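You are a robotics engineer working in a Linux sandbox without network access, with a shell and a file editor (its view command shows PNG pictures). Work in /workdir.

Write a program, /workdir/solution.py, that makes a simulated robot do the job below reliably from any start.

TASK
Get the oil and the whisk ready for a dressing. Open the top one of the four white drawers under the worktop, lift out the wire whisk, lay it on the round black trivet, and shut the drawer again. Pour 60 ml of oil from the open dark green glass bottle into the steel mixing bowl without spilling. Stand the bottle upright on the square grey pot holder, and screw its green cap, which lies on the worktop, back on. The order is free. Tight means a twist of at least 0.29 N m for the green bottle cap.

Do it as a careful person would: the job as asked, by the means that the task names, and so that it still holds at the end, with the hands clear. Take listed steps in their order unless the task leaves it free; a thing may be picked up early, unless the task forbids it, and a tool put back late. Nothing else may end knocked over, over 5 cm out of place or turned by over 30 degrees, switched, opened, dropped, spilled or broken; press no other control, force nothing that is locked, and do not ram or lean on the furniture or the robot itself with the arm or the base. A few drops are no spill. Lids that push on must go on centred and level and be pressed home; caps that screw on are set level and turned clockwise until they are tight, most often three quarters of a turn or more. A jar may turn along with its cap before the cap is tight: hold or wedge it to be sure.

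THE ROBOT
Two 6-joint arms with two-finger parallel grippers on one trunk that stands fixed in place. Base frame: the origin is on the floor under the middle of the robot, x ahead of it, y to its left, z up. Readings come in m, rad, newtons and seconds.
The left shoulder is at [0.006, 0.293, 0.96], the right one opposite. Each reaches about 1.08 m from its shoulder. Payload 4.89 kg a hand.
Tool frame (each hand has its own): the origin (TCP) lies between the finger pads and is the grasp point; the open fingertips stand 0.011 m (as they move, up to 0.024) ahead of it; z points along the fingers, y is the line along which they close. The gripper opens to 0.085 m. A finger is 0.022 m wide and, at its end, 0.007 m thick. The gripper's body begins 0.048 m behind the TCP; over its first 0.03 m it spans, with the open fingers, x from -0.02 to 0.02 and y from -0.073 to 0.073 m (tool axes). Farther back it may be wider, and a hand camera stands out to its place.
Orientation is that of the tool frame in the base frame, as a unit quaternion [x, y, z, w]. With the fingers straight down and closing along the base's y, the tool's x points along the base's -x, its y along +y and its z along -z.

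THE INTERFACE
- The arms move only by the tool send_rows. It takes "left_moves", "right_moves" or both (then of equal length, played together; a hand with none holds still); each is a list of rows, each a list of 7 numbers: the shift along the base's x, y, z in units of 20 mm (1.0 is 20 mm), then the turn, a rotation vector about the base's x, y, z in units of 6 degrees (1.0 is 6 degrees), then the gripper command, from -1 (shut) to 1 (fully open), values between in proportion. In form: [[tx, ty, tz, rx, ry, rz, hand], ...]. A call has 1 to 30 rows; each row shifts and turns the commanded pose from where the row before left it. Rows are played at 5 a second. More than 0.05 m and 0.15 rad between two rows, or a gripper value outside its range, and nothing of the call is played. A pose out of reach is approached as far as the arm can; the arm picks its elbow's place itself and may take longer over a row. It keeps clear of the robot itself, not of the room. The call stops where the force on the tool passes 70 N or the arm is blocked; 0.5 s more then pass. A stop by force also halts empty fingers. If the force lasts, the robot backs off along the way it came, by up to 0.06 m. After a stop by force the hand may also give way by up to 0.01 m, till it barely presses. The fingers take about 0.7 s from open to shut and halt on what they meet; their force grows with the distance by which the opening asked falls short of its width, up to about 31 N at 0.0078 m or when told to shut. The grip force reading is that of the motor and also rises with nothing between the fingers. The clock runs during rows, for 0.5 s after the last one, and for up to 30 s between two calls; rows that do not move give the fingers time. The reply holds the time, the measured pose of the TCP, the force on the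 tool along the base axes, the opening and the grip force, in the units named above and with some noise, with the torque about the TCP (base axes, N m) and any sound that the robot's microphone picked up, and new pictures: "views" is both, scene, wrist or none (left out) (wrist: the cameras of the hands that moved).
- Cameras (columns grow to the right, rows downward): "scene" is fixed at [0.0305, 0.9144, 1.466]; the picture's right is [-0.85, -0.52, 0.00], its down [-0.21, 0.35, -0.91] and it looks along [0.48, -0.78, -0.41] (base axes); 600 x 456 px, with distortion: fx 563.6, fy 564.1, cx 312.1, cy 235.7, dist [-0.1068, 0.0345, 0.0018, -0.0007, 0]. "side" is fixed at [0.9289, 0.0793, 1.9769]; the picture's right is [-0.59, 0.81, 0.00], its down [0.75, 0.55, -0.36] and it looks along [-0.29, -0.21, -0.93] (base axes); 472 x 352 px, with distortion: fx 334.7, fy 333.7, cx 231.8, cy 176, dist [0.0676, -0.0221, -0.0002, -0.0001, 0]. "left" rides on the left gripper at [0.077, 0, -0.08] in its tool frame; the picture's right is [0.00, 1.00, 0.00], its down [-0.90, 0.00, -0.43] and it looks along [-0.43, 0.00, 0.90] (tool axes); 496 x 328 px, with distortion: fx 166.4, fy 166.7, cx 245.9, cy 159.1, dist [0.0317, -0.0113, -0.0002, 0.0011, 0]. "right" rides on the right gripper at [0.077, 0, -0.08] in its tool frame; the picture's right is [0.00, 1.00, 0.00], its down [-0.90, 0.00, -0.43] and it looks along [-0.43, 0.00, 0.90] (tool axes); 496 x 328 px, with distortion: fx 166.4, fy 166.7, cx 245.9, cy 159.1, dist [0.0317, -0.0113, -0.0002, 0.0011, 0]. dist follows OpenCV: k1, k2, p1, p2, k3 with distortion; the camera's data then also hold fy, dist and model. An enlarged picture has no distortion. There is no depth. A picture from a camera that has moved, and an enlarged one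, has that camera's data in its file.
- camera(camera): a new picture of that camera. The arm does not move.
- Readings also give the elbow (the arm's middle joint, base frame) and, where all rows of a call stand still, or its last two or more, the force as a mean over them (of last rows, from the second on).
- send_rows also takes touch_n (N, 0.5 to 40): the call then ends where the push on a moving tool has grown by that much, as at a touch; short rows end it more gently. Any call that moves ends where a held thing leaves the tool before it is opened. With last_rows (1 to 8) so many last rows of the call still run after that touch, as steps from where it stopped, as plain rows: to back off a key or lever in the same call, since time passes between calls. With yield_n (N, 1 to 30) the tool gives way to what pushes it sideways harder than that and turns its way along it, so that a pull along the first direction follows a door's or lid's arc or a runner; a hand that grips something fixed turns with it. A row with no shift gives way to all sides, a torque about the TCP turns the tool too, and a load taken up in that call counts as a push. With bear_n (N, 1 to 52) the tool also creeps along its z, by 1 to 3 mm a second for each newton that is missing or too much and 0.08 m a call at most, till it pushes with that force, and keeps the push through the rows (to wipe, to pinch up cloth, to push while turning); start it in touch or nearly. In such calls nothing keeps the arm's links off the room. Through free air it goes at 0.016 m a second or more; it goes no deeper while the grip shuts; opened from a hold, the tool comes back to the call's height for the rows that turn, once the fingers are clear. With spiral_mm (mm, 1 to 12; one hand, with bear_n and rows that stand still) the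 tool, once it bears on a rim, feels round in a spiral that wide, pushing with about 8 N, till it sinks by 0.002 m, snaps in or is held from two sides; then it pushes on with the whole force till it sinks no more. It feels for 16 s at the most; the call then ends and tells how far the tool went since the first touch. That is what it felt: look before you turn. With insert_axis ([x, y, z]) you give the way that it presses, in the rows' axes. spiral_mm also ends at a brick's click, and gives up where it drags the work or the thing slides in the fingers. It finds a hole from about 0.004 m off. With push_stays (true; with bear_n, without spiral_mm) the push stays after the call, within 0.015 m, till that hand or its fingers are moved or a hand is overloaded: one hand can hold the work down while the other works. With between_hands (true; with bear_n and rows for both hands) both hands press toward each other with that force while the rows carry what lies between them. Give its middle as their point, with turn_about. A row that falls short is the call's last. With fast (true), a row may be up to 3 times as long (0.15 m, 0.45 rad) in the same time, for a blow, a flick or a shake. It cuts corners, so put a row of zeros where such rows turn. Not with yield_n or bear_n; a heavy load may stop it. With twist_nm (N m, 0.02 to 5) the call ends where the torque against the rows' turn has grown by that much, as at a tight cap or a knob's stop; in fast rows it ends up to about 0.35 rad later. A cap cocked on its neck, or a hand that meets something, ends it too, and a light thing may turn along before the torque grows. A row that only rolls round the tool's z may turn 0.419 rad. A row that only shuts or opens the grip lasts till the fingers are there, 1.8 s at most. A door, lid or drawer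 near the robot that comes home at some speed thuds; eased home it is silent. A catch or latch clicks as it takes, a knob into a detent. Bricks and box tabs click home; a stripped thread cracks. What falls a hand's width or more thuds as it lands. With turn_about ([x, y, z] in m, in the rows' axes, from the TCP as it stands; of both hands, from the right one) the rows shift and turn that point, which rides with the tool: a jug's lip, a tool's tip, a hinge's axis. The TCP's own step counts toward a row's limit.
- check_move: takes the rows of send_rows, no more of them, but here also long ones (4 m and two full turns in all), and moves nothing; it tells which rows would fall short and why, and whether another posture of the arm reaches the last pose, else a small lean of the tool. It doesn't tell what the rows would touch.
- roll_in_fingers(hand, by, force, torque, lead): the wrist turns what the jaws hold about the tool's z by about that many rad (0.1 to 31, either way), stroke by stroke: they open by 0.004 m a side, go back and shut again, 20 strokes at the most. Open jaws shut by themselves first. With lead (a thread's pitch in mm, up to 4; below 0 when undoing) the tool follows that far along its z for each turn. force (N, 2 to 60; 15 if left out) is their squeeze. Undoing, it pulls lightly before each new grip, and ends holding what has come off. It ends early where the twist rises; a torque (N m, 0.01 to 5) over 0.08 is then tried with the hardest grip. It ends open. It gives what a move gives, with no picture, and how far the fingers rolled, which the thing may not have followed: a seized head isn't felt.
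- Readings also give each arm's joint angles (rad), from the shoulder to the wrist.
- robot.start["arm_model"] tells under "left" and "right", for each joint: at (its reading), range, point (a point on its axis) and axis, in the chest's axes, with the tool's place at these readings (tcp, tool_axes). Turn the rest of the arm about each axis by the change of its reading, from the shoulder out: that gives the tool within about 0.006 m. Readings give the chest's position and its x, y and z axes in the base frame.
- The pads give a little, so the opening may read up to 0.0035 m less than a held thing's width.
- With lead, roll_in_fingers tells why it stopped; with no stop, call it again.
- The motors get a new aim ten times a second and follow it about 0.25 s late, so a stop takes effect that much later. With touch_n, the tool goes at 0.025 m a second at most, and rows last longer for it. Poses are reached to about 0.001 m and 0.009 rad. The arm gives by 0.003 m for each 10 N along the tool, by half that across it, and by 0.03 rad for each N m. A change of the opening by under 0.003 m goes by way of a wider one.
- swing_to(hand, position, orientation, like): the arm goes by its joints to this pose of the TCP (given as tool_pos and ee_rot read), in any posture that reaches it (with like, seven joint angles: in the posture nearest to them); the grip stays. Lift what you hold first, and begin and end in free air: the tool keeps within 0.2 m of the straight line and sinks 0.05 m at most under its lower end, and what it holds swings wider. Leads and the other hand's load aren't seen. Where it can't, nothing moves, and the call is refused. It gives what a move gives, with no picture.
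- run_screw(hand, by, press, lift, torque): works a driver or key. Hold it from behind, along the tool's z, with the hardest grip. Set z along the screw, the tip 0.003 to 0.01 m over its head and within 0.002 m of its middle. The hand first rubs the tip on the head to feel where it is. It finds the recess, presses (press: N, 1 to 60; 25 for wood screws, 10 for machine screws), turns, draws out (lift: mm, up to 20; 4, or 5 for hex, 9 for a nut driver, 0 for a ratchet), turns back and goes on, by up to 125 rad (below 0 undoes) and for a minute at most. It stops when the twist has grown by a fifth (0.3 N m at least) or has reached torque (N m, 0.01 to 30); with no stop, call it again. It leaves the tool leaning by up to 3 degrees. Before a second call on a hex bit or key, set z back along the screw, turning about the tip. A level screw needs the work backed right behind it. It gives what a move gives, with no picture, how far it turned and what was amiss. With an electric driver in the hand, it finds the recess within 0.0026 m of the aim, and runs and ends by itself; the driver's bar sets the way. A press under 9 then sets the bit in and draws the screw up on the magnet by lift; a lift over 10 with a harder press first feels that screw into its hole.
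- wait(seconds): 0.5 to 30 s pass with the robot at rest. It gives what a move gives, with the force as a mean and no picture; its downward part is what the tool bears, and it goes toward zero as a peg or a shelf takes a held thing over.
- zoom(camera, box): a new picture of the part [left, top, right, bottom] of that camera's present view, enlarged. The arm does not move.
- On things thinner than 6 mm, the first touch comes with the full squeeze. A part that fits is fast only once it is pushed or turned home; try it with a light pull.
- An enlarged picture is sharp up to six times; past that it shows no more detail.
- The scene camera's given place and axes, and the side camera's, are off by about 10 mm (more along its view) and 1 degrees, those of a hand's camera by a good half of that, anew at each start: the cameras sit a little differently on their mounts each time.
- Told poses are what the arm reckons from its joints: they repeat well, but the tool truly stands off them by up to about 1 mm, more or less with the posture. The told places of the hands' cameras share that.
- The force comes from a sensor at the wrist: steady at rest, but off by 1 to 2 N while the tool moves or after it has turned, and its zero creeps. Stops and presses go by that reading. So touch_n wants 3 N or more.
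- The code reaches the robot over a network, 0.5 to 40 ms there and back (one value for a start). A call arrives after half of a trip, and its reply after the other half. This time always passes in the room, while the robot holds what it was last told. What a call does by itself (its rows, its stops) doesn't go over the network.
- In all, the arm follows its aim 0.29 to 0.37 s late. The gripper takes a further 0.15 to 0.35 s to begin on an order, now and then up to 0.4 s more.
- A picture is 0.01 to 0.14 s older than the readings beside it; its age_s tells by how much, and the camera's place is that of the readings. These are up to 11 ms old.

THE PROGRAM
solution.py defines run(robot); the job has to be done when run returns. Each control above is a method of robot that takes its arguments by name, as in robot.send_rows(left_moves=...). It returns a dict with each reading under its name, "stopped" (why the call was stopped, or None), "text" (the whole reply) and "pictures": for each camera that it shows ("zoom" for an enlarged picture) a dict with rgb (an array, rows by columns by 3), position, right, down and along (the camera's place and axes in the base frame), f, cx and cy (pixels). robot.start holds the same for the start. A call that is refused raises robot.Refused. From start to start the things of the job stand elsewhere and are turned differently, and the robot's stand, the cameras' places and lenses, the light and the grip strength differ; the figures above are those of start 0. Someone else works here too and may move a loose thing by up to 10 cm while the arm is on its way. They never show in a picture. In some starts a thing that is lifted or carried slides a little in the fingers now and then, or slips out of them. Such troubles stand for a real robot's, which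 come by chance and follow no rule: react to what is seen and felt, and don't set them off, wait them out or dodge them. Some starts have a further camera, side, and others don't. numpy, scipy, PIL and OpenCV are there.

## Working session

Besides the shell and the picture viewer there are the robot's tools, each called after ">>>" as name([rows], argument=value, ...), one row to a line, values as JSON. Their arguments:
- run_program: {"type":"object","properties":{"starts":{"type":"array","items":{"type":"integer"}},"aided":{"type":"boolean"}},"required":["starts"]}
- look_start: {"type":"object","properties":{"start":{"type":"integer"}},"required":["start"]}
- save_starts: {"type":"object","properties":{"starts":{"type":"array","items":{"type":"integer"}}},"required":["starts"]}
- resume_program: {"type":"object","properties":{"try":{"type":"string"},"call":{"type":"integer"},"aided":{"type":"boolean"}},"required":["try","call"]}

Start 0 reads:
time_s: 0.0
left_tool_pos: [0.3589, 0.1479, 1.3243]
left_ee_rot: [0.0, 1.0, 0.0, 0.0]
left_force: [0.0, 0.0, 0.0]
left_wrist_torque: [0.0, 0.0, 0.0]
left_width: 0.0852
left_finger_force: 0.2
left_joint angles: [0.401, -0.15, 0.0, 1.227, 1.077, 1.571, 0.401]
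left_elbow: [-0.0018, 0.4379, 1.3801]
right_tool_pos: [0.3434, -0.1815, 1.3139]
right_ee_rot: [0.0, 1.0, 0.0, 0.0]
right_force: [0.0, 0.0, 0.0]
right_wrist_torque: [0.0, 0.0, 0.0]
right_width: 0.0852
right_finger_force: 0.1
right_joint angles: [0.33, -0.241, 0.0, 1.326, 1.086, 1.571, 0.33]
right_elbow: [-0.038, -0.4459, 1.3729]
chest position: [0.0002, 0.0, 0.96]
chest axes: [[1.0, 0.0002, 0.0], [-0.0002, 1.0, 0.0], [0.0, 0.0, 1.0]]
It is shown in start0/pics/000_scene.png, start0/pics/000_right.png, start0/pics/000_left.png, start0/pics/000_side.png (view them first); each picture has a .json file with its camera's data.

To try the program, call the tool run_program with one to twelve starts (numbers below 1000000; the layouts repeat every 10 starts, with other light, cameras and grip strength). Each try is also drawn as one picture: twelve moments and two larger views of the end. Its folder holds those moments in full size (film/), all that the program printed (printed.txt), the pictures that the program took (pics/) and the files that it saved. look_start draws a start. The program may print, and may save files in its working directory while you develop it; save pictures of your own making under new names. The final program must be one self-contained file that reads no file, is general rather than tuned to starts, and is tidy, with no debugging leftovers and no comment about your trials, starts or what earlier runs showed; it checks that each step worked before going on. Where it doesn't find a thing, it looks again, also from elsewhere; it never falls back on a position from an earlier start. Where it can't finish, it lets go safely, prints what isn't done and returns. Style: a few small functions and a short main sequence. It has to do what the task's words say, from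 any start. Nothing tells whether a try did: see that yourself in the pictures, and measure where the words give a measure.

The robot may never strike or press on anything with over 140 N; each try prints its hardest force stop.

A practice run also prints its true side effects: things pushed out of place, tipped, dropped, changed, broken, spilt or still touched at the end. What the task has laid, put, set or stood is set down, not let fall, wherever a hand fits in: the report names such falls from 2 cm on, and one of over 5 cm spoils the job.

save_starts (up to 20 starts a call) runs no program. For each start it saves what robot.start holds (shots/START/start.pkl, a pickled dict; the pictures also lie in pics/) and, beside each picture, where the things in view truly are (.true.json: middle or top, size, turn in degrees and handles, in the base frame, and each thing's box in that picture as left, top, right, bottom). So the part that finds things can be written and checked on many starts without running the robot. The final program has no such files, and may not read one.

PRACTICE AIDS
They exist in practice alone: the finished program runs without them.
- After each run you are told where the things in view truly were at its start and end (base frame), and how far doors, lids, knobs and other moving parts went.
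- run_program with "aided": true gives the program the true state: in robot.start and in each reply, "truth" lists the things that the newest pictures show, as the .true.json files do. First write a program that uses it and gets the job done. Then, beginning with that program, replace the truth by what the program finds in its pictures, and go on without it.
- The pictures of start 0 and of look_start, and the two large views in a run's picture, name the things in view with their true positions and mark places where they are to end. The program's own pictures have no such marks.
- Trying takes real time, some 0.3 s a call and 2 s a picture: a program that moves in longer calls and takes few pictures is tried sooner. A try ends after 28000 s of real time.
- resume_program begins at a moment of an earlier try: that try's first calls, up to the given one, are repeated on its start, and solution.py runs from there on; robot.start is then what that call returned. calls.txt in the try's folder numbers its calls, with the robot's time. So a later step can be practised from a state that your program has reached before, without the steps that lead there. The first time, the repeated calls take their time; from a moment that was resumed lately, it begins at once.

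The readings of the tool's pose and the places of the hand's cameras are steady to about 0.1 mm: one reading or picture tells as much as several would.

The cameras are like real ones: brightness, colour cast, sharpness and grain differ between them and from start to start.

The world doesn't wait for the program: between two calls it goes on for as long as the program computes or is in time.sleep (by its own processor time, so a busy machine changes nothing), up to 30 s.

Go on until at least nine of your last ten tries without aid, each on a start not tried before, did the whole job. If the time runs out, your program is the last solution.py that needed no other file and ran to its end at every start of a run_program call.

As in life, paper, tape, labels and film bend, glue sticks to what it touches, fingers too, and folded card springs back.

```bash
cd /workdir; ls -laR . | head -50; cat start0/pics/*.json; nproc; python3 -c "import cv2, scipy, numpy; print(cv2.__version__, scipy.__version__, numpy.__version__)"
```

```text
.:
total 16
drwxr-xr-x  4 agent agent 4096 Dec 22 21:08 .
drwxr-xr-x 22 root  root  4096 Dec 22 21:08 ..
drwxr-xr-x  2 agent agent 4096 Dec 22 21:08 pics
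drwxr-xr-x  3 agent agent 4096 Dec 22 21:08 start0

./pics:
total 8
drwxr-xr-x 2 agent agent 4096 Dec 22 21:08 .
drwxr-xr-x 4 agent agent 4096 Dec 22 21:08 ..

./start0:
total 12
drwxr-xr-x 3 agent agent 4096 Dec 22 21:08 .
drwxr-xr-x 4 agent agent 4096 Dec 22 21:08 ..
drwxr-xr-x 2 agent agent 4096 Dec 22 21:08 pics

./start0/pics:
total 1096
drwxr-xr-x 2 agent agent   4096 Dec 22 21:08 .
drwxr-xr-x 3 agent agent   4096 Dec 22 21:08 ..
-rw-r--r-- 1 agent agent    274 Jan  1  1970 000_left.json
-rw-r--r-- 1 agent agent 256052 Jan  1  1970 000_left.png
-rw-r--r-- 1 agent agent    275 Jan  1  1970 000_right.json
-rw-r--r-- 1 agent agent 229085 Jan  1  1970 000_right.png
-rw-r--r-- 1 agent agent    277 Jan  1  1970 000_scene.json
-rw-r--r-- 1 agent agent 353794 Jan  1  1970 000_scene.png
-rw-r--r-- 1 agent agent    278 Jan  1  1970 000_side.json
-rw-r--r-- 1 agent agent 251379 Jan  1  1970 000_side.png
{"position": [0.2816, 0.1477, 1.4039], "right": [0.0003, 1.0, -0.0009], "down": [0.9026, 0.0001, 0.4305], "along": [0.4305, -0.001, -0.9026], "f": 166.4, "cx": 245.9, "cy": 159.1, "fy": 166.7, "dist": [0.0317, -0.0113, -0.0002, 0.0011, 0], "model": "radial", "age_s": 0.128}{"position": [0.2665, -0.181, 1.3934], "right": [0.0011, 1.0, -0.0009], "down": [0.9023, -0.0006, 0.4311], "along": [0.4311, -0.0012, -0.9023], "f": 166.4, "cx": 245.9, "cy": 159.1, "fy": 166.7, "dist": [0.0317, -0.0113, -0.0002, 0.0011, 0], "model": "radial", "age_s": 0.13}{"position": [0.0305, 0.9144, 1.466], "right": [-0.8524, -0.5229, 0.0], "down": [-0.2131, 0.3474, -0.9132], "along": [0.4775, -0.7784, -0.4076], "f": 563.6, "cx": 312.1, "cy": 235.7, "fy": 564.1, "dist": [-0.1068, 0.0345, 0.0018, -0.0007, 0], "model": "radial", "age_s": 0.129}{"position": [0.9289, 0.0793, 1.9769], "right": [-0.5913, 0.8065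, 0.0], "down": [0.7527, 0.5519, -0.3591], "along": [-0.2896, -0.2123, -0.9333], "f": 334.7, "cx": 231.8, "cy": 176.0, "fy": 333.7, "dist": [0.0676, -0.0221, -0.0002, -0.0001, 0], "model": "radial", "age_s": 0.115}2
4.12.0 1.16.1 2.3.5
```

View /workdir/start0/pics/000_scene.png

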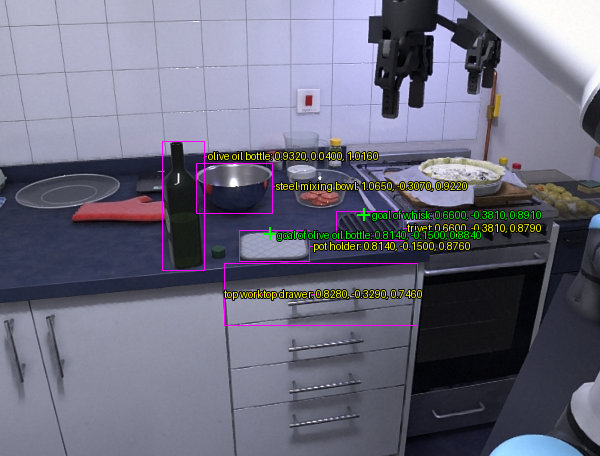

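View /workdir/start0/pics/000_right.png

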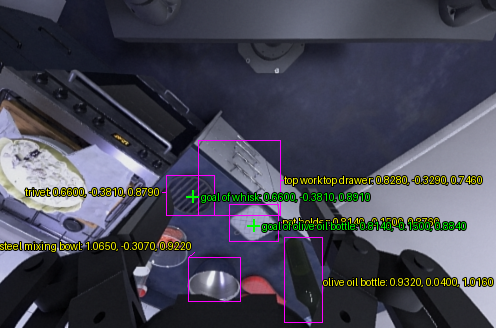

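View /workdir/start0/pics/000_left.png

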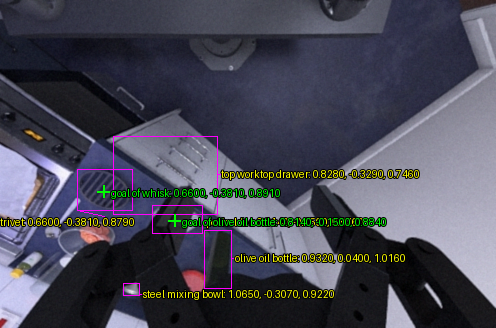

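View /workdir/start0/pics/000_side.png

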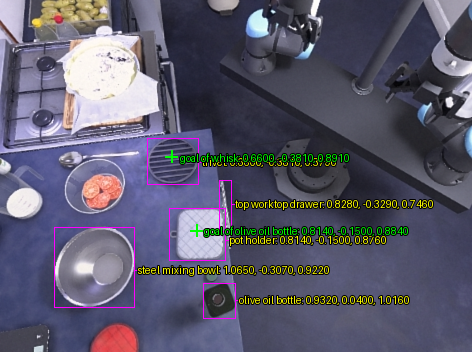

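>>> save_starts(starts=[0,1,2,3,4,5,6,7,8,9,10,11,12,13,14,15,16,17,18,19])

```text
shots/0: start.pkl, pics/000_scene.true.json, pics/000_right.true.json, pics/000_left.true.json, pics/000_side.true.json
shots/1: start.pkl, pics/000_scene.true.json, pics/000_right.true.json, pics/000_left.true.json, pics/000_side.true.json
shots/2: start.pkl, pics/000_scene.true.json, pics/000_right.true.json, pics/000_left.true.json, pics/000_side.true.json
shots/3: start.pkl, pics/000_scene.true.json, pics/000_right.true.json, pics/000_left.true.json, pics/000_side.true.json
shots/4: start.pkl, pics/000_scene.true.json, pics/000_right.true.json, pics/000_left.true.json, pics/000_side.true.json
shots/5: start.pkl, pics/000_scene.true.json, pics/000_right.true.json, pics/000_left.true.json, pics/000_side.true.json
shots/6: start.pkl, pics/000_scene.true.json, pics/000_right.true.json, pics/000_left.true.json, pics/000_side.true.json
shots/7: start.pkl, pics/000_scene.true.json, pics/000_right.true.json, pics/000_left.true.json, pics/000_side.true.json
shots/8: start.pkl, pics/000_scene.true.json, pics/000_right.true.json, pics/000_left.true.json, pics/000_side.true.json
shots/9: start.pkl, pics/000_scene.true.json, pics/000_right.true.json, pics/000_left.true.json, pics/000_side.true.json
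shots/10: start.pkl, pics/000_scene.true.json, pics/000_right.true.json, pics/000_left.true.json, pics/000_side.true.json
shots/11: start.pkl, pics/000_scene.true.json, pics/000_right.true.json, pics/000_left.true.json, pics/000_side.true.json
shots/12: start.pkl, pics/000_scene.true.json, pics/000_right.true.json, pics/000_left.true.json, pics/000_side.true.json
shots/13: start.pkl, pics/000_scene.true.json, pics/000_right.true.json, pics/000_left.true.json, pics/000_side.true.json
shots/14: start.pkl, pics/000_scene.true.json, pics/000_right.true.json, pics/000_left.true.json, pics/000_side.true.json
shots/15: start.pkl, pics/000_scene.true.json, pics/000_right.true.json, pics/000_left.true.json, pics/000_side.true.json
shots/16: start.pkl, pics/000_scene.true.json, pics/000_right.true.json, pics/000_left.true.json, pics/000_side.true.json
shots/17: start.pkl, pics/000_scene.true.json, pics/000_right.true.json, pics/000_left.true.json, pics/000_side.true.json
shots/18: start.pkl, pics/000_scene.true.json, pics/000_right.true.json, pics/000_left.true.json, pics/000_side.true.json
shots/19: start.pkl, pics/000_scene.true.json, pics/000_right.true.json, pics/000_left.true.json, pics/000_side.true.json
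```

```bash
cd /workdir; ls shots/0/pics; cat shots/0/pics/000_scene.true.json; echo; cat shots/0/pics/000_side.true.json; echo; python3 -c "
import pickle,pprint
s=pickle.load(open('shots/0/start.pkl','rb'))
p=s.pop('pictures')
pprint.pprint(s,width=200)
for k,v in p.items():
    print(k,{a:(b.shape if a=='rgb' else b) for a,b in v.items()})
"; pip list 2>/dev/null; which gcc g++ cc; free -g
```

```text
000_left.json
000_left.png
000_left.true.json
000_right.json
000_right.png
000_right.true.json
000_scene.json
000_scene.png
000_scene.true.json
000_side.json
000_side.png
000_side.true.json
{"time_s": 0.0, "things": [{"name": "top worktop drawer", "centre": [0.828, -0.329, 0.746], "handles": [[0.654, -0.155, 0.762]], "moves": "slides", "axis": [-0.71, 0.71, 0.0], "now": 0.0, "shut_open": [0.0, 0.475], "box": [224, 263, 417, 325]}, {"name": "trivet", "centre": [0.66, -0.381, 0.879], "size": [0.18, 0.18, 0.018], "yaw": -46.0, "tilt": 0, "foot_top_z": [0.87, 0.888], "box": [336, 211, 403, 240]}, {"name": "olive oil bottle", "centre": [0.932, 0.04, 1.016], "size": [0.07, 0.07, 0.292], "yaw": 148.0, "tilt": 0, "foot_top_z": [0.87, 1.162], "box": [162, 141, 204, 270]}, {"name": "steel mixing bowl", "centre": [1.065, -0.307, 0.922], "size": [0.22, 0.217, 0.105], "yaw": -49.0, "tilt": 0, "foot_top_z": [0.87, 0.975], "box": [196, 163, 272, 213]}, {"name": "pot holder", "centre": [0.814, -0.15, 0.876], "size": [0.162, 0.171, 0.012], "yaw": -142.0, "tilt": 0, "foot_top_z": [0.87, 0.882], "box": [239, 230, 309, 261]}]}
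{"time_s": 0.0, "things": [{"name": "top worktop drawer", "centre": [0.828, -0.329, 0.746], "handles": [[0.654, -0.155, 0.762]], "moves": "slides", "axis": [-0.71, 0.71, 0.0], "now": 0.0, "shut_open": [0.0, 0.475], "box": [219, 180, 231, 231]}, {"name": "trivet", "centre": [0.66, -0.381, 0.879], "size": [0.18, 0.18, 0.018], "yaw": -46.0, "tilt": 0, "foot_top_z": [0.87, 0.888], "box": [147, 138, 198, 184]}, {"name": "olive oil bottle", "centre": [0.932, 0.04, 1.016], "size": [0.07, 0.07, 0.292], "yaw": 148.0, "tilt": 0, "foot_top_z": [0.87, 1.162], "box": [203, 283, 235, 318]}, {"name": "steel mixing bowl", "centre": [1.065, -0.307, 0.922], "size": [0.22, 0.217, 0.105], "yaw": -49.0, "tilt": 0, "foot_top_z": [0.87, 0.975], "box": [54, 227, 134, 307]}, {"name": "pot holder", "centre": [0.814, -0.15, 0.876], "size": [0.162, 0.171, 0.012], "yaw": -142.0, "tilt": 0, "foot_top_z": [0.87, 0.882], "box": [169, 208, 225, 260]}]}
{'arm_model': {'left': {'at': [0.40055, -0.15062, 0.0, 1.22662, 1.07617, 1.57045, 0.40073],
                        'axis': [[0.0, 0.0, -1.0], [0.3899, 0.9208, 0.0], [0.0, 0.0, 0.0], [0.3899, 0.9208, 0.0], [-0.3899, -0.9208, 0.0], [0.9208, -0.3899, 0.0002], [0.0, 0.0004, 1.0]],
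                        'point': [[0.06, 0.42, 0.0],
                                  [0.0062, 0.2929, 0.0],
                                  [0.0062, 0.2929, 0.0],
                                  [-0.0015, 0.4384, 0.4202],
                                  [0.3162, 0.3039, 0.6064],
                                  [0.2667, 0.187, 0.6064],
                                  [0.3588, 0.1479, 0.5064]],
                        'range': [[-2.96706, 2.96706], [-1.65806, 1.95477], [0.0, 0.0], [0.03491, 2.86234], [-1.15192, 4.76475], [-2.96706, 2.96706], [-3.05433, 3.05433]],
                        'slides': [False, False, False, False, False, False, False],
                        'tcp': [0.3588, 0.1479, 0.3643],
                        'tool_axes': [[-1.0, -0.0002, 0.0], [-0.0002, 1.0, -0.0004], [0.0, -0.0004, -1.0]]},
               'right': {'at': [0.32899, -0.24138, 0.0, 1.3261, 1.08542, 1.57097, 0.32952],
                         'axis': [[0.0, 0.0, 1.0], [-0.3231, 0.9464, 0.0], [0.0, 0.0, 0.0], [-0.3231, 0.9464, 0.0], [0.3231, -0.9464, 0.0], [-0.9464, -0.3231, -0.0006], [0.0006, 0.0001, -1.0]],
                         'point': [[0.06, -0.42, 0.0],
                                   [0.0154, -0.2894, 0.0],
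                                   [0.0154, -0.2894, 0.0],
                                   [-0.0384, -0.4462, 0.4127],
                                   [0.2896, -0.3342, 0.5958],
                                   [0.2486, -0.214, 0.5958],
                                   [0.3433, -0.1817, 0.4958]],
                         'range': [[-2.96706, 2.96706], [-1.65806, 1.95477], [0.0, 0.0], [0.03491, 2.86234], [-1.15192, 4.76475], [-2.96706, 2.96706], [-3.05433, 3.05433]],
                         'slides': [False, False, False, False, False, False, False],
                         'tcp': [0.3434, -0.1817, 0.3538],
                         'tool_axes': [[-1.0, 0.0005, -0.0006], [0.0005, 1.0, 0.0001], [0.0006, 0.0001, -1.0]]}},
 'chest axes': [[1.0, 0.0002, 0.0], [-0.0002, 1.0, 0.0], [0.0, 0.0, 1.0]],
 'chest position': [0.0002, 0.0, 0.96],
 'left_ee_rot': [0.0, 1.0, 0.0, 0.0],
 'left_elbow': [-0.0018, 0.4379, 1.3801],
 'left_finger_force': 0.2,
 'left_force': [0.0, 0.0, 0.0],
 'left_joint angles': [0.401, -0.15, 0.0, 1.227, 1.077, 1.571, 0.401],
 'left_tool_pos': [0.3589, 0.1479, 1.3243],
 'left_width': 0.0852,
 'left_wrist_torque': [0.0, 0.0, 0.0],
 'right_ee_rot': [0.0, 1.0, 0.0, 0.0],
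 'right_elbow': [-0.038, -0.4459, 1.3729],
 'right_finger_force': 0.1,
 'right_force': [0.0, 0.0, 0.0],
 'right_joint angles': [0.33, -0.241, 0.0, 1.326, 1.086, 1.571, 0.33],
 'right_tool_pos': [0.3434, -0.1815, 1.3139],
 'right_width': 0.0852,
 'right_wrist_torque': [0.0, 0.0, 0.0],
 'stopped': None,
 'text': 'time_s: 0.0\n'
         'left_tool_pos: [0.3589, 0.1479, 1.3243]\n'
         'left_ee_rot: [0.0, 1.0, 0.0, 0.0]\n'
         'left_force: [0.0, 0.0, 0.0]\n'
         'left_wrist_torque: [0.0, 0.0, 0.0]\n'
         'left_width: 0.0852\n'
         'left_finger_force: 0.2\n'
         'left_joint angles: [0.401, -0.15, 0.0, 1.227, 1.077, 1.571, 0.401]\n'
         'left_elbow: [-0.0018, 0.4379, 1.3801]\n'
         'right_tool_pos: [0.3434, -0.1815, 1.3139]\n'
         'right_ee_rot: [0.0, 1.0, 0.0, 0.0]\n'
         'right_force: [0.0, 0.0, 0.0]\n'
         'right_wrist_torque: [0.0, 0.0, 0.0]\n'
         'right_width: 0.0852\n'
         'right_finger_force: 0.1\n'
         'right_joint angles: [0.33, -0.241, 0.0, 1.326, 1.086, 1.571, 0.33]\n'
         'right_elbow: [-0.038, -0.4459, 1.3729]\n'
         'chest position: [0.0002, 0.0, 0.96]\n'
         'chest axes: [[1.0, 0.0002, 0.0], [-0.0002, 1.0, 0.0], [0.0, 0.0, 1.0]]',
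 'time_s': 0.0}
scene {'position': array([0.0305, 0.9144, 1.466 ]), 'right': array([-0.8524, -0.5229,  0.    ]), 'down': array([-0.2131,  0.3474, -0.9132]), 'along': array([ 0.4775, -0.7784, -0.4076]), 'f': 563.6, 'cx': 312.1, 'cy': 235.7, 'fy': 564.1, 'dist': array([-0.1068,  0.0345,  0.0018, -0.0007,  0.    ]), 'model': 'radial', 'age_s': 0.129, 'rgb': (456, 600, 3)}
right {'position': array([ 0.2665, -0.181 ,  1.3934]), 'right': array([ 1.1e-03,  1.0e+00, -9.0e-04]), 'down': array([ 9.023e-01, -6.000e-04,  4.311e-01]), 'along': array([ 0.4311, -0.0012, -0.9023]), 'f': 166.4, 'cx': 245.9, 'cy': 159.1, 'fy': 166.7, 'dist': array([ 0.0317, -0.0113, -0.0002,  0.0011,  0.    ]), 'model': 'radial', 'age_s': 0.13, 'rgb': (328, 496, 3)}
left {'position': array([0.2816, 0.1477, 1.4039]), 'right': array([ 3.e-04,  1.e+00, -9.e-04]), 'down': array([9.026e-01, 1.000e-04, 4.305e-01]), 'along': array([ 0.4305, -0.001 , -0.9026]), 'f': 166.4, 'cx': 245.9, 'cy': 159.1, 'fy': 166.7, 'dist': array([ 0.0317, -0.0113, -0.0002,  0.0011,  0.    ]), 'model': 'radial', 'age_s': 0.128, 'rgb': (328, 496, 3)}
side {'position': array([0.9289, 0.0793, 1.9769]), 'right': array([-0.5913,  0.8065,  0.    ]), 'down': array([ 0.7527,  0.5519, -0.3591]), 'along': array([-0.2896, -0.2123, -0.9333]), 'f': 334.7, 'cx': 231.8, 'cy': 176.0, 'fy': 333.7, 'dist': array([ 0.0676, -0.0221, -0.0002, -0.0001,  0.    ]), 'model': 'radial', 'age_s': 0.115, 'rgb': (352, 472, 3)}
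               total        used        free      shared  buff/cache   available
Mem:               3           0           3           0           0           3
Swap:              0           0           0which: no gcc in (/usr/local/sbin:/usr/local/bin:/usr/sbin:/usr/bin:/sbin:/bin)
which: no g++ in (/usr/local/sbin:/usr/local/bin:/usr/sbin:/usr/bin:/sbin:/bin)
which: no cc in (/usr/local/sbin:/usr/local/bin:/usr/sbin:/usr/bin:/sbin:/bin)
```

```bash
cd /workdir; mkdir -p tmp; python3 -c "
from PIL import Image
for cam in ['scene','side']:
    ims=[Image.open(f'shots/{i}/pics/000_{cam}.png') for i in range(10)]
    print([i.size for i in ims])
    w=max(i.size[0] for i in ims);h=max(i.size[1] for i in ims)
    M=Image.new('RGB',(w*3,h*3))
    for k,i in enumerate(ims[1:]): M.paste(i,((k%3)*w,(k//3)*h))
    M.save(f'tmp/m_{cam}.png')
"
```

```text
[(600, 456), (600, 456), (600, 456), (600, 456), (600, 456), (600, 456), (600, 456), (600, 456), (600, 456), (600, 456)]
[(472, 352), (472, 352), (472, 352), (472, 352), (472, 352), (472, 352), (472, 352), (472, 352), (472, 352), (472, 352)]
```

View /workdir/tmp/m_scene.png

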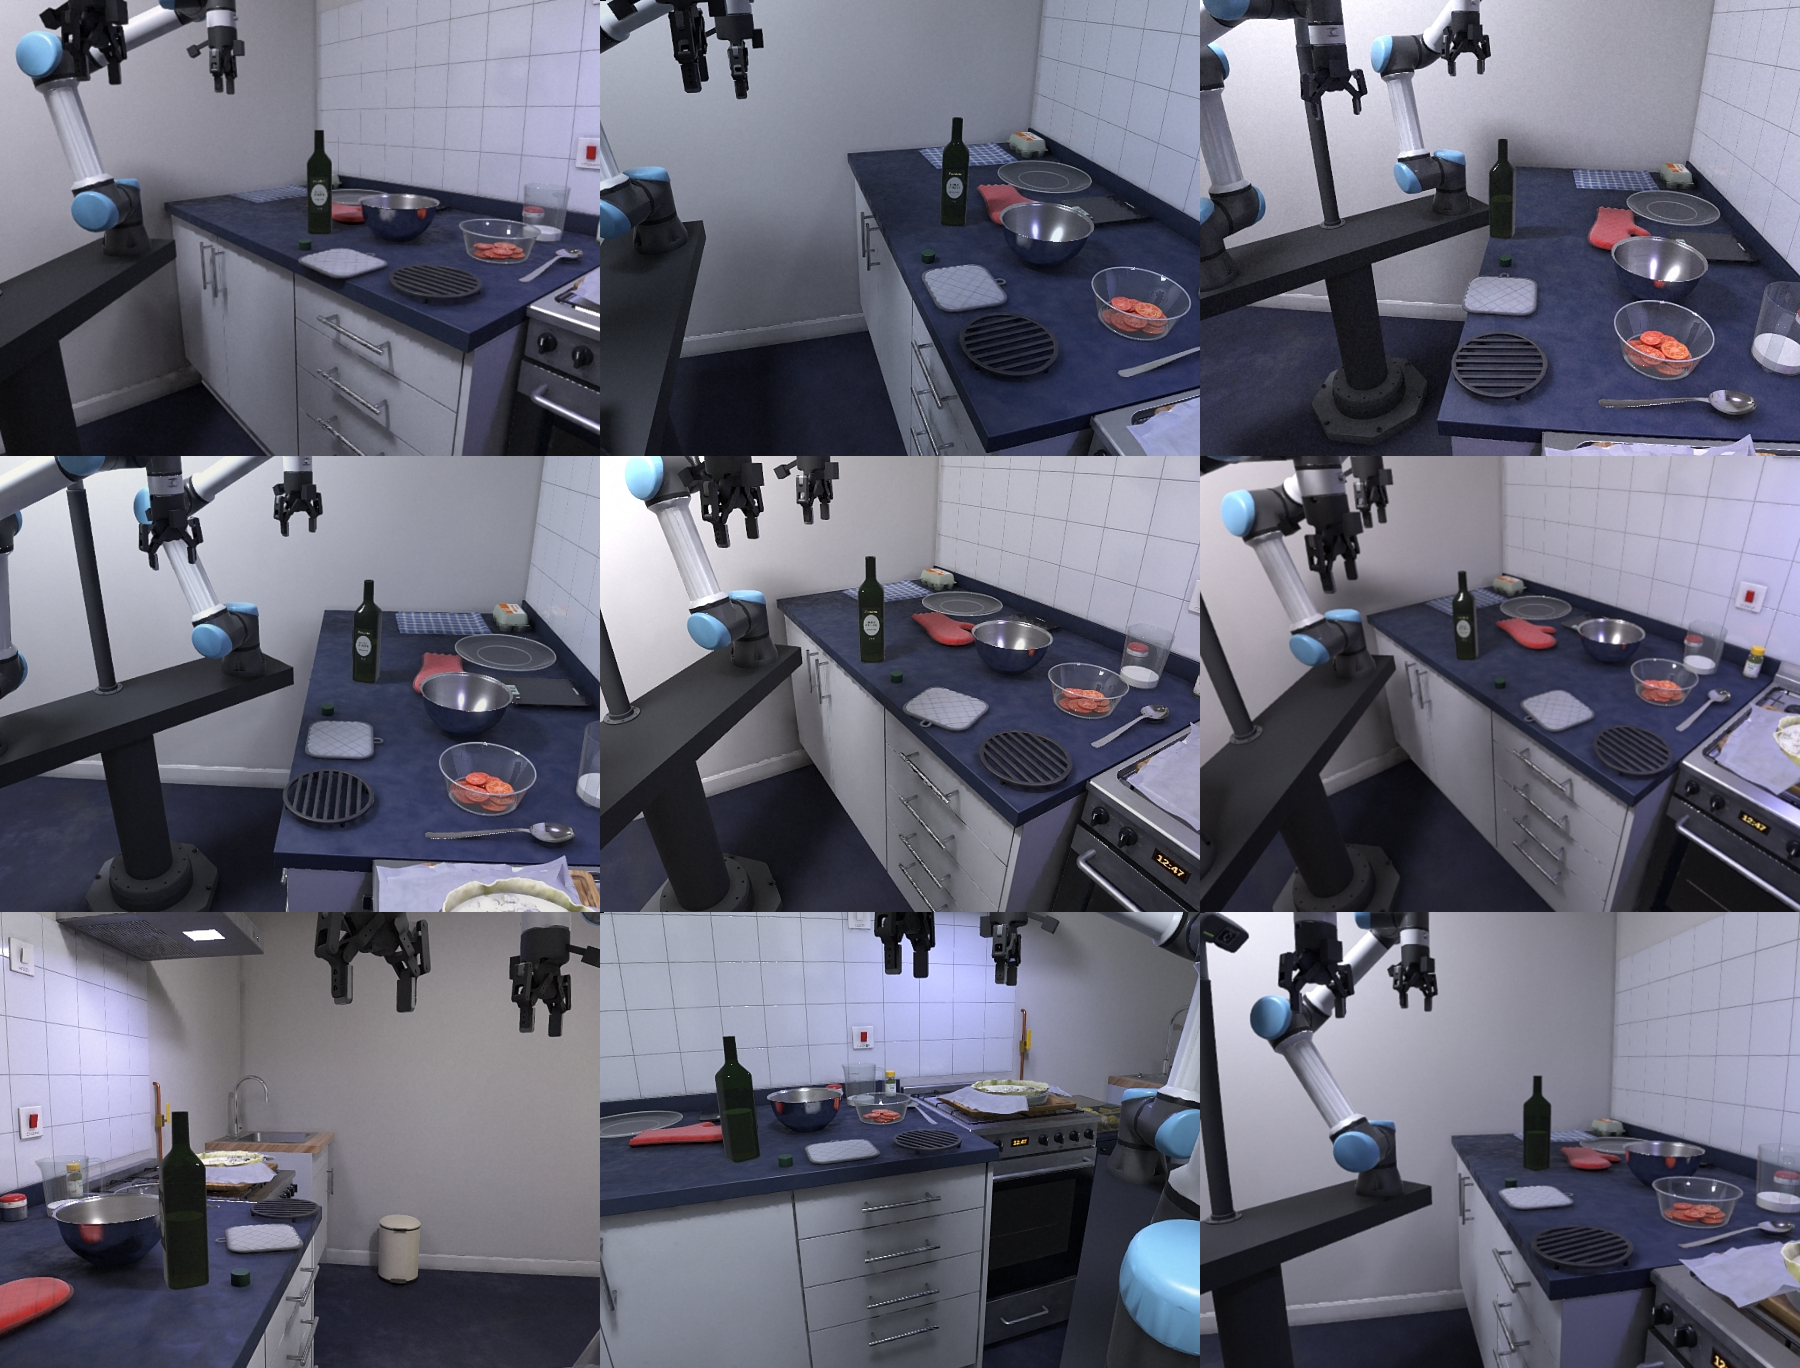

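View /workdir/tmp/m_side.png

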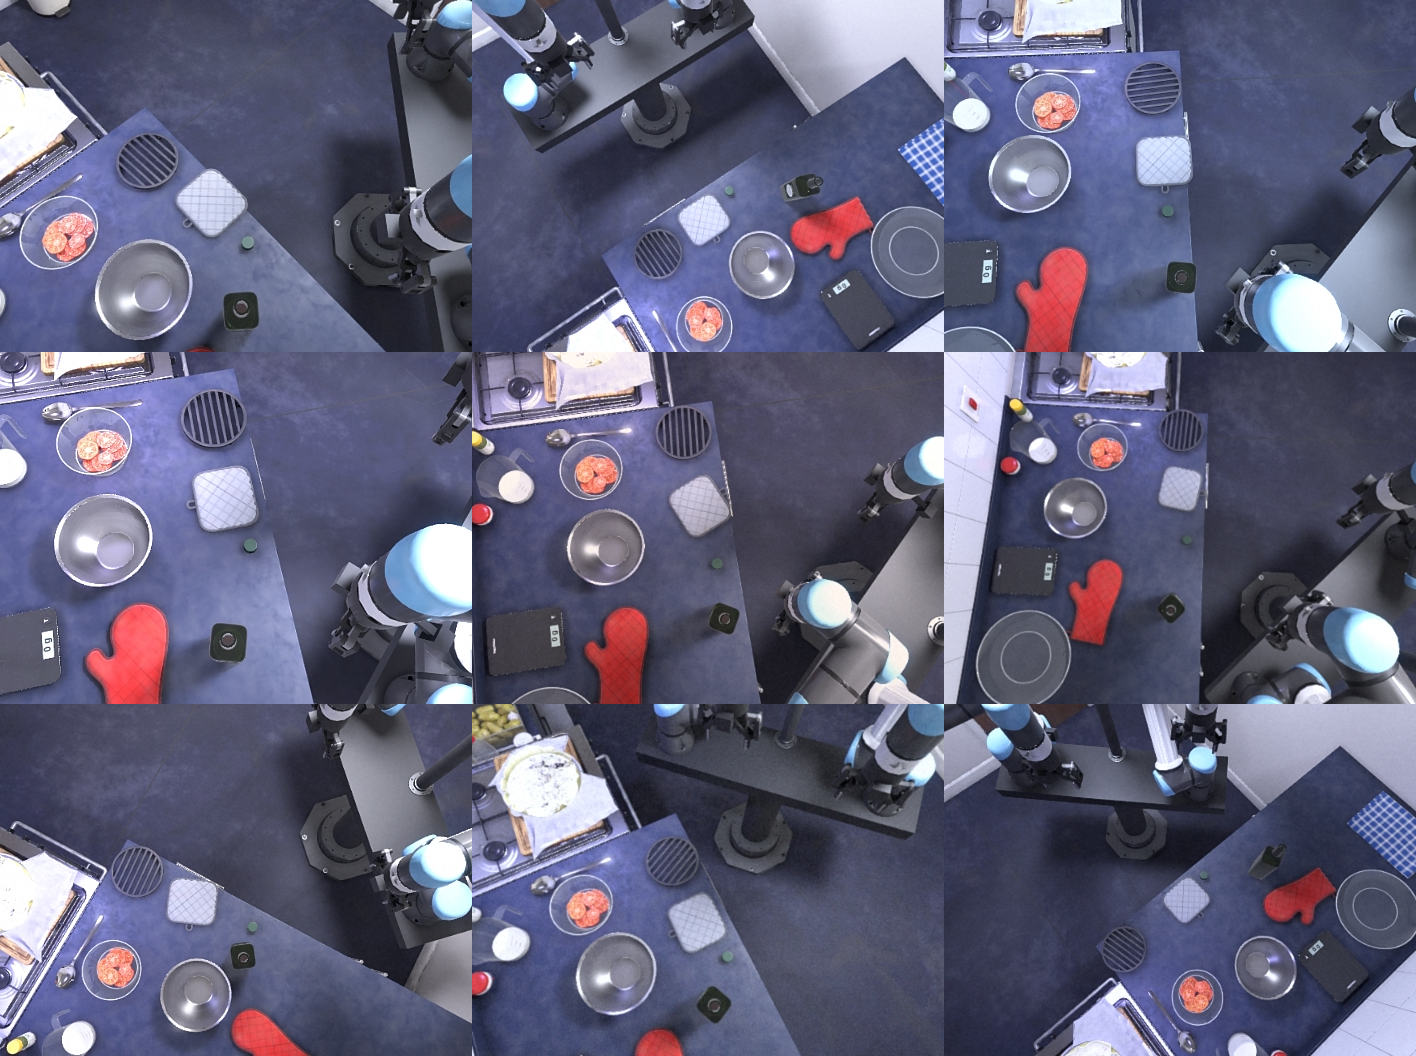

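```bash
cd /workdir; cat > tmp/lst.py <<'E'
import json,pickle,numpy as np,sys
for i in map(int,sys.argv[1:]):
    s=pickle.load(open(f'shots/{i}/start.pkl','rb'))
    T={}
    for c in s['pictures']:
        for t in json.load(open(f'shots/{i}/pics/000_{c}.true.json'))['things']: T[t['name']]=t
    print(i,list(s['pictures']),s['left_tool_pos'],s['right_tool_pos'],s['chest position'],s['pictures']['scene']['position'],s['pictures']['scene']['along'],s['pictures']['scene']['f'],s['pictures']['left']['f'])
    for n,t in T.items():
        print('   ',n,t['centre'],t.get('size'),t.get('yaw'),t.get('handles'),t.get('axis'),t.get('foot_top_z'))
E
python3 tmp/lst.py 0 1 2 3 4 5 6 7 8 9 10 11
```

```text
0 ['scene', 'right', 'left', 'side'] [0.3589, 0.1479, 1.3243] [0.3434, -0.1815, 1.3139] [0.0002, 0.0, 0.96] [0.0305 0.9144 1.466 ] [ 0.4775 -0.7784 -0.4076] 563.6 166.4
    top worktop drawer [0.828, -0.329, 0.746] None None [[0.654, -0.155, 0.762]] [-0.71, 0.71, 0.0] None
    trivet [0.66, -0.381, 0.879] [0.18, 0.18, 0.018] -46.0 None None [0.87, 0.888]
    olive oil bottle [0.932, 0.04, 1.016] [0.07, 0.07, 0.292] 148.0 None None [0.87, 1.162]
    steel mixing bowl [1.065, -0.307, 0.922] [0.22, 0.217, 0.105] -49.0 None None [0.87, 0.975]
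    pot holder [0.814, -0.15, 0.876] [0.162, 0.171, 0.012] -142.0 None None [0.87, 0.882]
1 ['scene', 'right', 'left', 'side'] [0.4433, 0.3423, 1.2723] [0.3742, -0.1016, 1.2726] [0.0001, -0.0001, 0.9599] [ 0.835  -0.7988  1.1926] [-0.1556  0.9517 -0.2647] 440.9 166.4
    top worktop drawer [0.965, 0.192, 0.746] None None [[0.791, 0.018, 0.762]] [-0.71, -0.71, 0.0] None
    trivet [0.96, 0.023, 0.879] [0.18, 0.18, 0.018] 140.0 None None [0.87, 0.888]
    olive oil bottle [0.68, 0.435, 1.016] [0.07, 0.07, 0.292] 96.0 None None [0.87, 1.162]
    steel mixing bowl [0.901, 0.386, 0.922] [0.22, 0.217, 0.105] 136.0 None None [0.87, 0.975]
    pot holder [0.777, 0.15, 0.876] [0.162, 0.171, 0.012] -44.0 None None [0.87, 0.882]
2 ['scene', 'right', 'left', 'side'] [0.3671, 0.1259, 1.2729] [0.3271, -0.2086, 1.3489] [-0.0001, 0.0001, 0.9599] [ 0.4404 -0.9839  1.4557] [ 0.2276  0.8597 -0.4574] 495.1 166.4
    top worktop drawer [0.918, -0.247, 0.746] None None [[0.672, -0.247, 0.762]] [-1.0, 0.0, 0.0] None
    trivet [0.799, -0.339, 0.879] [0.18, 0.18, 0.018] 3.0 None None [0.87, 0.888]
    olive oil bottle [0.881, 0.206, 1.016] [0.07, 0.07, 0.292] 70.0 None None [0.87, 1.162]
    steel mixing bowl [1.02, -0.05, 0.922] [0.22, 0.217, 0.105] -90.0 None None [0.87, 0.975]
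    pot holder [0.8, -0.13, 0.876] [0.162, 0.171, 0.012] -90.0 None None [0.87, 0.882]
3 ['scene', 'right', 'left', 'side'] [0.3799, 0.2853, 1.3418] [0.3785, -0.0845, 1.2732] [-0.0001, -0.0, 0.96] [ 1.4056 -0.4455  1.4498] [-0.6833  0.5844 -0.4376] 442.8 166.4
    top worktop drawer [0.93, 0.156, 0.746] None None [[0.756, -0.018, 0.762]] [-0.71, -0.71, 0.0] None
    trivet [0.927, -0.042, 0.879] [0.18, 0.18, 0.018] 50.0 None None [0.87, 0.888]
    olive oil bottle [0.478, 0.332, 1.016] [0.07, 0.07, 0.292] -53.0 None None [0.87, 1.162]
    steel mixing bowl [0.969, 0.4, 0.922] [0.22, 0.217, 0.105] -46.0 None None [0.87, 0.975]
    pot holder [0.734, 0.12, 0.876] [0.162, 0.171, 0.012] 45.0 None None [0.87, 0.882]
4 ['scene', 'right', 'left', 'side'] [0.3663, 0.4235, 1.2977] [0.3859, 0.0414, 1.2725] [0.0, 0.0001, 0.9599] [ 1.5733 -0.5487  1.555 ] [-0.6982  0.59   -0.4055] 563.6 166.4
    top worktop drawer [0.895, 0.262, 0.746] None None [[0.721, 0.088, 0.762]] [-0.71, -0.71, 0.0] None
    trivet [0.874, 0.078, 0.879] [0.18, 0.18, 0.018] -46.0 None None [0.87, 0.888]
    olive oil bottle [0.503, 0.556, 1.016] [0.07, 0.07, 0.292] 28.0 None None [0.87, 1.162]
    steel mixing bowl [0.87, 0.52, 0.922] [0.22, 0.217, 0.105] 45.0 None None [0.87, 0.975]
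    pot holder [0.728, 0.261, 0.876] [0.162, 0.171, 0.012] -45.0 None None [0.87, 0.882]
5 ['scene', 'right', 'left', 'side'] [0.3977, 0.258, 1.2733] [0.3853, -0.0439, 1.2723] [-0.0001, -0.0001, 0.9602] [ 0.8693 -0.7349  1.3993] [-0.2019  0.8611 -0.4666] 438.5 166.4
    top worktop drawer [0.895, 0.192, 0.746] None None [[0.721, 0.018, 0.762]] [-0.71, -0.71, 0.0] None
    trivet [0.928, -0.02, 0.879] [0.18, 0.18, 0.018] -50.0 None None [0.87, 0.888]
    olive oil bottle [0.488, 0.374, 1.016] [0.07, 0.07, 0.292] 16.0 None None [0.87, 1.162]
    steel mixing bowl [0.876, 0.413, 0.922] [0.22, 0.217, 0.105] -25.0 None None [0.87, 0.975]
    pot holder [0.741, 0.129, 0.876] [0.162, 0.171, 0.012] 159.0 None None [0.87, 0.882]
    green bottle cap [0.594, 0.255, 0.881] [0.033, 0.033, 0.022] -45.0 None None [0.87, 0.892]
6 ['scene', 'right', 'left', 'side'] [0.3191, 0.2206, 1.3403] [0.3751, -0.1021, 1.2735] [0.0001, 0.0, 0.96] [ 0.7692 -0.785   1.4616] [-0.0794  0.8578 -0.5078] 391.4 166.4
    top worktop drawer [0.93, 0.156, 0.746] None None [[0.756, -0.018, 0.762]] [-0.71, -0.71, 0.0] None
    trivet [0.972, -0.064, 0.879] [0.18, 0.18, 0.018] -49.0 None None [0.87, 0.888]
    olive oil bottle [0.491, 0.42, 1.016] [0.07, 0.07, 0.292] 1.0 None None [0.87, 1.162]
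    steel mixing bowl [0.974, 0.441, 0.922] [0.22, 0.217, 0.105] -126.0 None None [0.87, 0.975]
    pot holder [0.789, 0.093, 0.876] [0.162, 0.171, 0.012] 125.0 None None [0.87, 0.882]
7 ['scene', 'right', 'left', 'side'] [0.3576, 0.312, 1.3026] [0.3798, -0.0795, 1.3029] [-0.0001, -0.0, 0.96] [-0.0405  0.682   1.2139] [ 0.7938 -0.5888 -0.1523] 478.5 166.4
    top worktop drawer [0.965, 0.262, 0.746] None None [[0.791, 0.088, 0.762]] [-0.71, -0.71, 0.0] None
    trivet [0.989, 0.03, 0.879] [0.18, 0.18, 0.018] -130.0 None None [0.87, 0.888]
    olive oil bottle [0.725, 0.399, 1.016] [0.07, 0.07, 0.292] 171.0 None None [0.87, 1.162]
    steel mixing bowl [0.898, 0.474, 0.922] [0.22, 0.217, 0.105] -45.0 None None [0.87, 0.975]
    pot holder [0.842, 0.194, 0.876] [0.162, 0.171, 0.012] -23.0 None None [0.87, 0.882]
8 ['scene', 'right', 'left', 'side'] [0.4297, 0.2008, 1.273] [0.3655, -0.1308, 1.272] [-0.0, 0.0003, 0.9601] [0.147  0.8121 1.2181] [ 0.3994 -0.8734 -0.2786] 450.3 166.4
    top worktop drawer [0.758, -0.258, 0.746] None None [[0.583, -0.084, 0.762]] [-0.71, 0.71, 0.0] None
    trivet [0.579, -0.231, 0.879] [0.18, 0.18, 0.018] 162.0 None None [0.87, 0.888]
    olive oil bottle [0.957, 0.04, 1.016] [0.07, 0.07, 0.292] 70.0 None None [0.87, 1.162]
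    steel mixing bowl [0.969, -0.24, 0.922] [0.22, 0.217, 0.105] 122.0 None None [0.87, 0.975]
    pot holder [0.756, -0.092, 0.876] [0.162, 0.171, 0.012] -135.0 None None [0.87, 0.882]
9 ['scene', 'right', 'left', 'side'] [0.2732, 0.3876, 1.3521] [0.3882, 0.0023, 1.2993] [-0.0002, -0.0002, 0.9601] [ 1.1338 -0.5308  1.1925] [-0.5139  0.8395 -0.1765] 449.3 166.4
    top worktop drawer [0.824, 0.404, 0.746] None None [[0.65, 0.23, 0.762]] [-0.71, -0.71, 0.0] None
    trivet [0.853, 0.168, 0.879] [0.18, 0.18, 0.018] 60.0 None None [0.87, 0.888]
    olive oil bottle [0.478, 0.695, 1.016] [0.07, 0.07, 0.292] -110.0 None None [0.87, 1.162]
    steel mixing bowl [0.868, 0.702, 0.922] [0.22, 0.217, 0.105] -141.0 None None [0.87, 0.975]
    pot holder [0.641, 0.409, 0.876] [0.162, 0.171, 0.012] -43.0 None None [0.87, 0.882]
10 ['scene', 'right', 'left', 'side'] [0.3778, 0.0885, 1.2727] [0.3399, -0.1872, 1.3017] [0.0001, 0.0, 0.96] [0.1113 1.0069 1.2497] [ 0.4659 -0.8525 -0.2368] 563.6 166.4
    top worktop drawer [0.828, -0.329, 0.746] None None [[0.654, -0.155, 0.762]] [-0.71, 0.71, 0.0] None
    trivet [0.66, -0.381, 0.879] [0.18, 0.18, 0.018] -46.0 None None [0.87, 0.888]
    olive oil bottle [0.932, 0.04, 1.016] [0.07, 0.07, 0.292] 148.0 None None [0.87, 1.162]
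    steel mixing bowl [1.065, -0.307, 0.922] [0.22, 0.217, 0.105] -49.0 None None [0.87, 0.975]
    pot holder [0.814, -0.15, 0.876] [0.162, 0.171, 0.012] -142.0 None None [0.87, 0.882]
11 ['scene', 'right', 'left', 'side'] [0.4062, 0.2457, 1.2725] [0.3855, -0.0423, 1.3035] [0.0, 0.0002, 0.9601] [ 0.3729 -0.7316  1.308 ] [ 0.3412  0.8349 -0.4319] 392.4 166.4
    top worktop drawer [0.965, 0.192, 0.746] None None [[0.791, 0.018, 0.762]] [-0.71, -0.71, 0.0] None
    trivet [0.96, 0.024, 0.879] [0.18, 0.18, 0.018] 140.0 None None [0.87, 0.888]
    olive oil bottle [0.679, 0.435, 1.016] [0.07, 0.07, 0.292] 96.0 None None [0.87, 1.162]
    steel mixing bowl [0.901, 0.386, 0.922] [0.22, 0.217, 0.105] 136.0 None None [0.87, 0.975]
    pot holder [0.777, 0.151, 0.876] [0.162, 0.171, 0.012] -44.0 None None [0.87, 0.882]
```

```bash
cd /workdir; cat > solution.py <<'E'
import numpy as np, time, os, sys
def run(robot):
    print(os.getcwd(), os.listdir('.'), sys.version, os.cpu_count())
    print([a for a in dir(robot) if not a.startswith('_')])
    print(robot.start.get('truth'))
    for i in range(6):
        t=time.time(); r=robot.wait(seconds=[0.5,0.5,2,2,10,30][i]); print(time.time()-t, r['time_s'], r['left_force'], r['left_wrist_torque'], r['right_force'], r['right_wrist_torque'])
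    print(r['text']); print(list(r))
    t=time.time()
    r=robot.send_rows(left_moves=[[1,0,0,0,-0.2,0,1]]*15, views='wrist'); print(time.time()-t)
    print(r['text']); print(r.get('truth'))
    t=time.time()
    r=robot.zoom(camera='left', box=[100,50,300,200]); print(time.time()-t)
    print(r['text']); print(list(r)); print({k:(v.shape if k=='rgb' else v) for k,v in r['pictures']['zoom'].items()}); print(r.get('truth'))
    r=robot.zoom(camera='left', box=[0,0,496,328]); print({k:(v.shape if k=='rgb' else v) for k,v in r['pictures']['zoom'].items()})
    r=robot.zoom(camera='scene', box=[130,130,280,280]); print({k:(v.shape if k=='rgb' else v) for k,v in r['pictures']['zoom'].items()}); print(r.get('truth'))
    t=time.time()
    r=robot.camera(camera='left'); print(time.time()-t); print(r['text']); print(list(r))
    r=robot.check_move(left_moves=[[50,0,0,0,0,0,1]]); print(r)
    r=robot.wait(seconds=0.5); print(r['time_s'])
E
```

```text
(no output)
```

>>> run_program(starts=[0], aided=true)

```text
start 0: the program ran to its end; ended at 53 s after 13 calls; force stops 0; side effects: none; picture: runs/002_start0/film.png
truly, at the start (base frame, m): top worktop drawer middle [0.828, -0.329, 0.746], slid to 0.0 (shut 0.0, open 0.475); trivet middle [0.66, -0.381, 0.879], turned -46.0 degrees; olive oil bottle middle [0.932, 0.04, 1.016], turned 148.0 degrees; steel mixing bowl middle [1.065, -0.307, 0.922], turned -49.0 degrees; pot holder middle [0.814, -0.15, 0.876], turned -142.0 degrees
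truly, at the end (base frame, m): top worktop drawer middle [0.828, -0.329, 0.746], slid to 0.0 (shut 0.0, open 0.475); trivet middle [0.66, -0.381, 0.879], turned -46.0 degrees; olive oil bottle middle [0.932, 0.04, 1.016], turned 148.0 degrees; steel mixing bowl middle [1.065, -0.307, 0.922], turned -49.0 degrees; pot holder middle [0.814, -0.15, 0.876], turned -142.0 degrees
truly, parts that move: top worktop drawer slides from 0 (shut) to 475 (open) mm: 0 at the start, 0 to 0 on the way, 0 at the end
([0.5604, 0.1475, 1.377 ]), 'right': array([ 0.0024,  1.    , -0.0018]), 'down': array([ 7.280e-01, -5.000e-04,  6.855e-01]), 'along': array([ 0.6855, -0.003 , -0.728 ]), 'f': 161.1, 'cx': 247.2, 'cy': 156.4, 'age_s': 0.137, 'rgb': (324, 496, 3)}
{'position': array([0.0305, 0.9144, 1.466 ]), 'right': array([-0.8524, -0.5229,  0.    ]), 'down': array([-0.2131,  0.3474, -0.9132]), 'along': array([ 0.4775, -0.7784, -0.4076]), 'f': 1680.6, 'cx': 623.2, 'cy': 319.9, 'age_s': 0.114, 'rgb': (453, 600, 3)}
[{'name': 'top worktop drawer', 'centre': [0.828, -0.329, 0.746], 'handles': [[0.654, -0.155, 0.762]], 'moves': 'slides', 'axis': [-0.71, 0.71, 0.0], 'now': 0.0, 'shut_open': [0.0, 0.475]}, {'name': 'trivet', 'centre': [0.66, -0.381, 0.879], 'size': [0.18, 0.18, 0.018], 'yaw': -46.0, 'tilt': 0, 'foot_top_z': [0.87, 0.888]}, {'name': 'olive oil bottle', 'centre': [0.932, 0.04, 1.016], 'size': [0.07, 0.07, 0.292], 'yaw': 148.0, 'tilt': 0, 'foot_top_z': [0.87, 1.162]}, {'name': 'steel mixing bowl', 'centre': [1.065, -0.307, 0.922], 'size': [0.22, 0.217, 0.105], 'yaw': -49.0, 'tilt': 0, 'foot_top_z': [0.87, 0.975]}, {'name': 'pot holder', 'centre': [0.814, -0.15, 0.876], 'size': [0.162, 0.171, 0.012], 'yaw': -142.0, 'tilt': 0, 'foot_top_z': [0.87, 0.882]}]
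0.9778480529785156
taken
['stopped', 'text', 'taken', 'truth', 'pictures']
{'stopped': None, 'text': 'left hand would fall short: row 1 (row 1: joint 3 at its end (1 is at the shoulder); short by 0.876 m and 0.0 rad; no clear posture reaches the last pose from here)', 'left hand would fall short': 'row 1 (row 1: joint 3 at its end (1 is at the shoulder); short by 0.876 m and 0.0 rad; no clear posture reaches the last pose from here)', 'truth': [{'name': 'top worktop drawer', 'centre': [0.828, -0.329, 0.746], 'handles': [[0.654, -0.155, 0.762]], 'moves': 'slides', 'axis': [-0.71, 0.71, 0.0], 'now': 0.0, 'shut_open': [0.0, 0.475]}, {'name': 'trivet', 'centre': [0.66, -0.381, 0.879], 'size': [0.18, 0.18, 0.018], 'yaw': -46.0, 'tilt': 0, 'foot_top_z': [0.87, 0.888]}, {'name': 'olive oil bottle', 'centre': [0.932, 0.04, 1.016], 'size': [0.07, 0.07, 0.292], 'yaw': 148.0, 'tilt': 0, 'foot_top_z': [0.87, 1.162]}, {'name': 'steel mixing bowl', 'centre': [1.065, -0.307, 0.922], 'size': [0.22, 0.217, 0.105], 'yaw': -49.0, 'tilt': 0, 'foot_top_z': [0.87, 0.975]}, {'name': 'pot holder', 'centre': [0.814, -0.15, 0.876], 'size': [0.162, 0.171, 0.012], 'yaw': -142.0, 'tilt': 0, 'foot_top_z': [0.87, 0.882]}], 'pictures': {}}
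52.8
```

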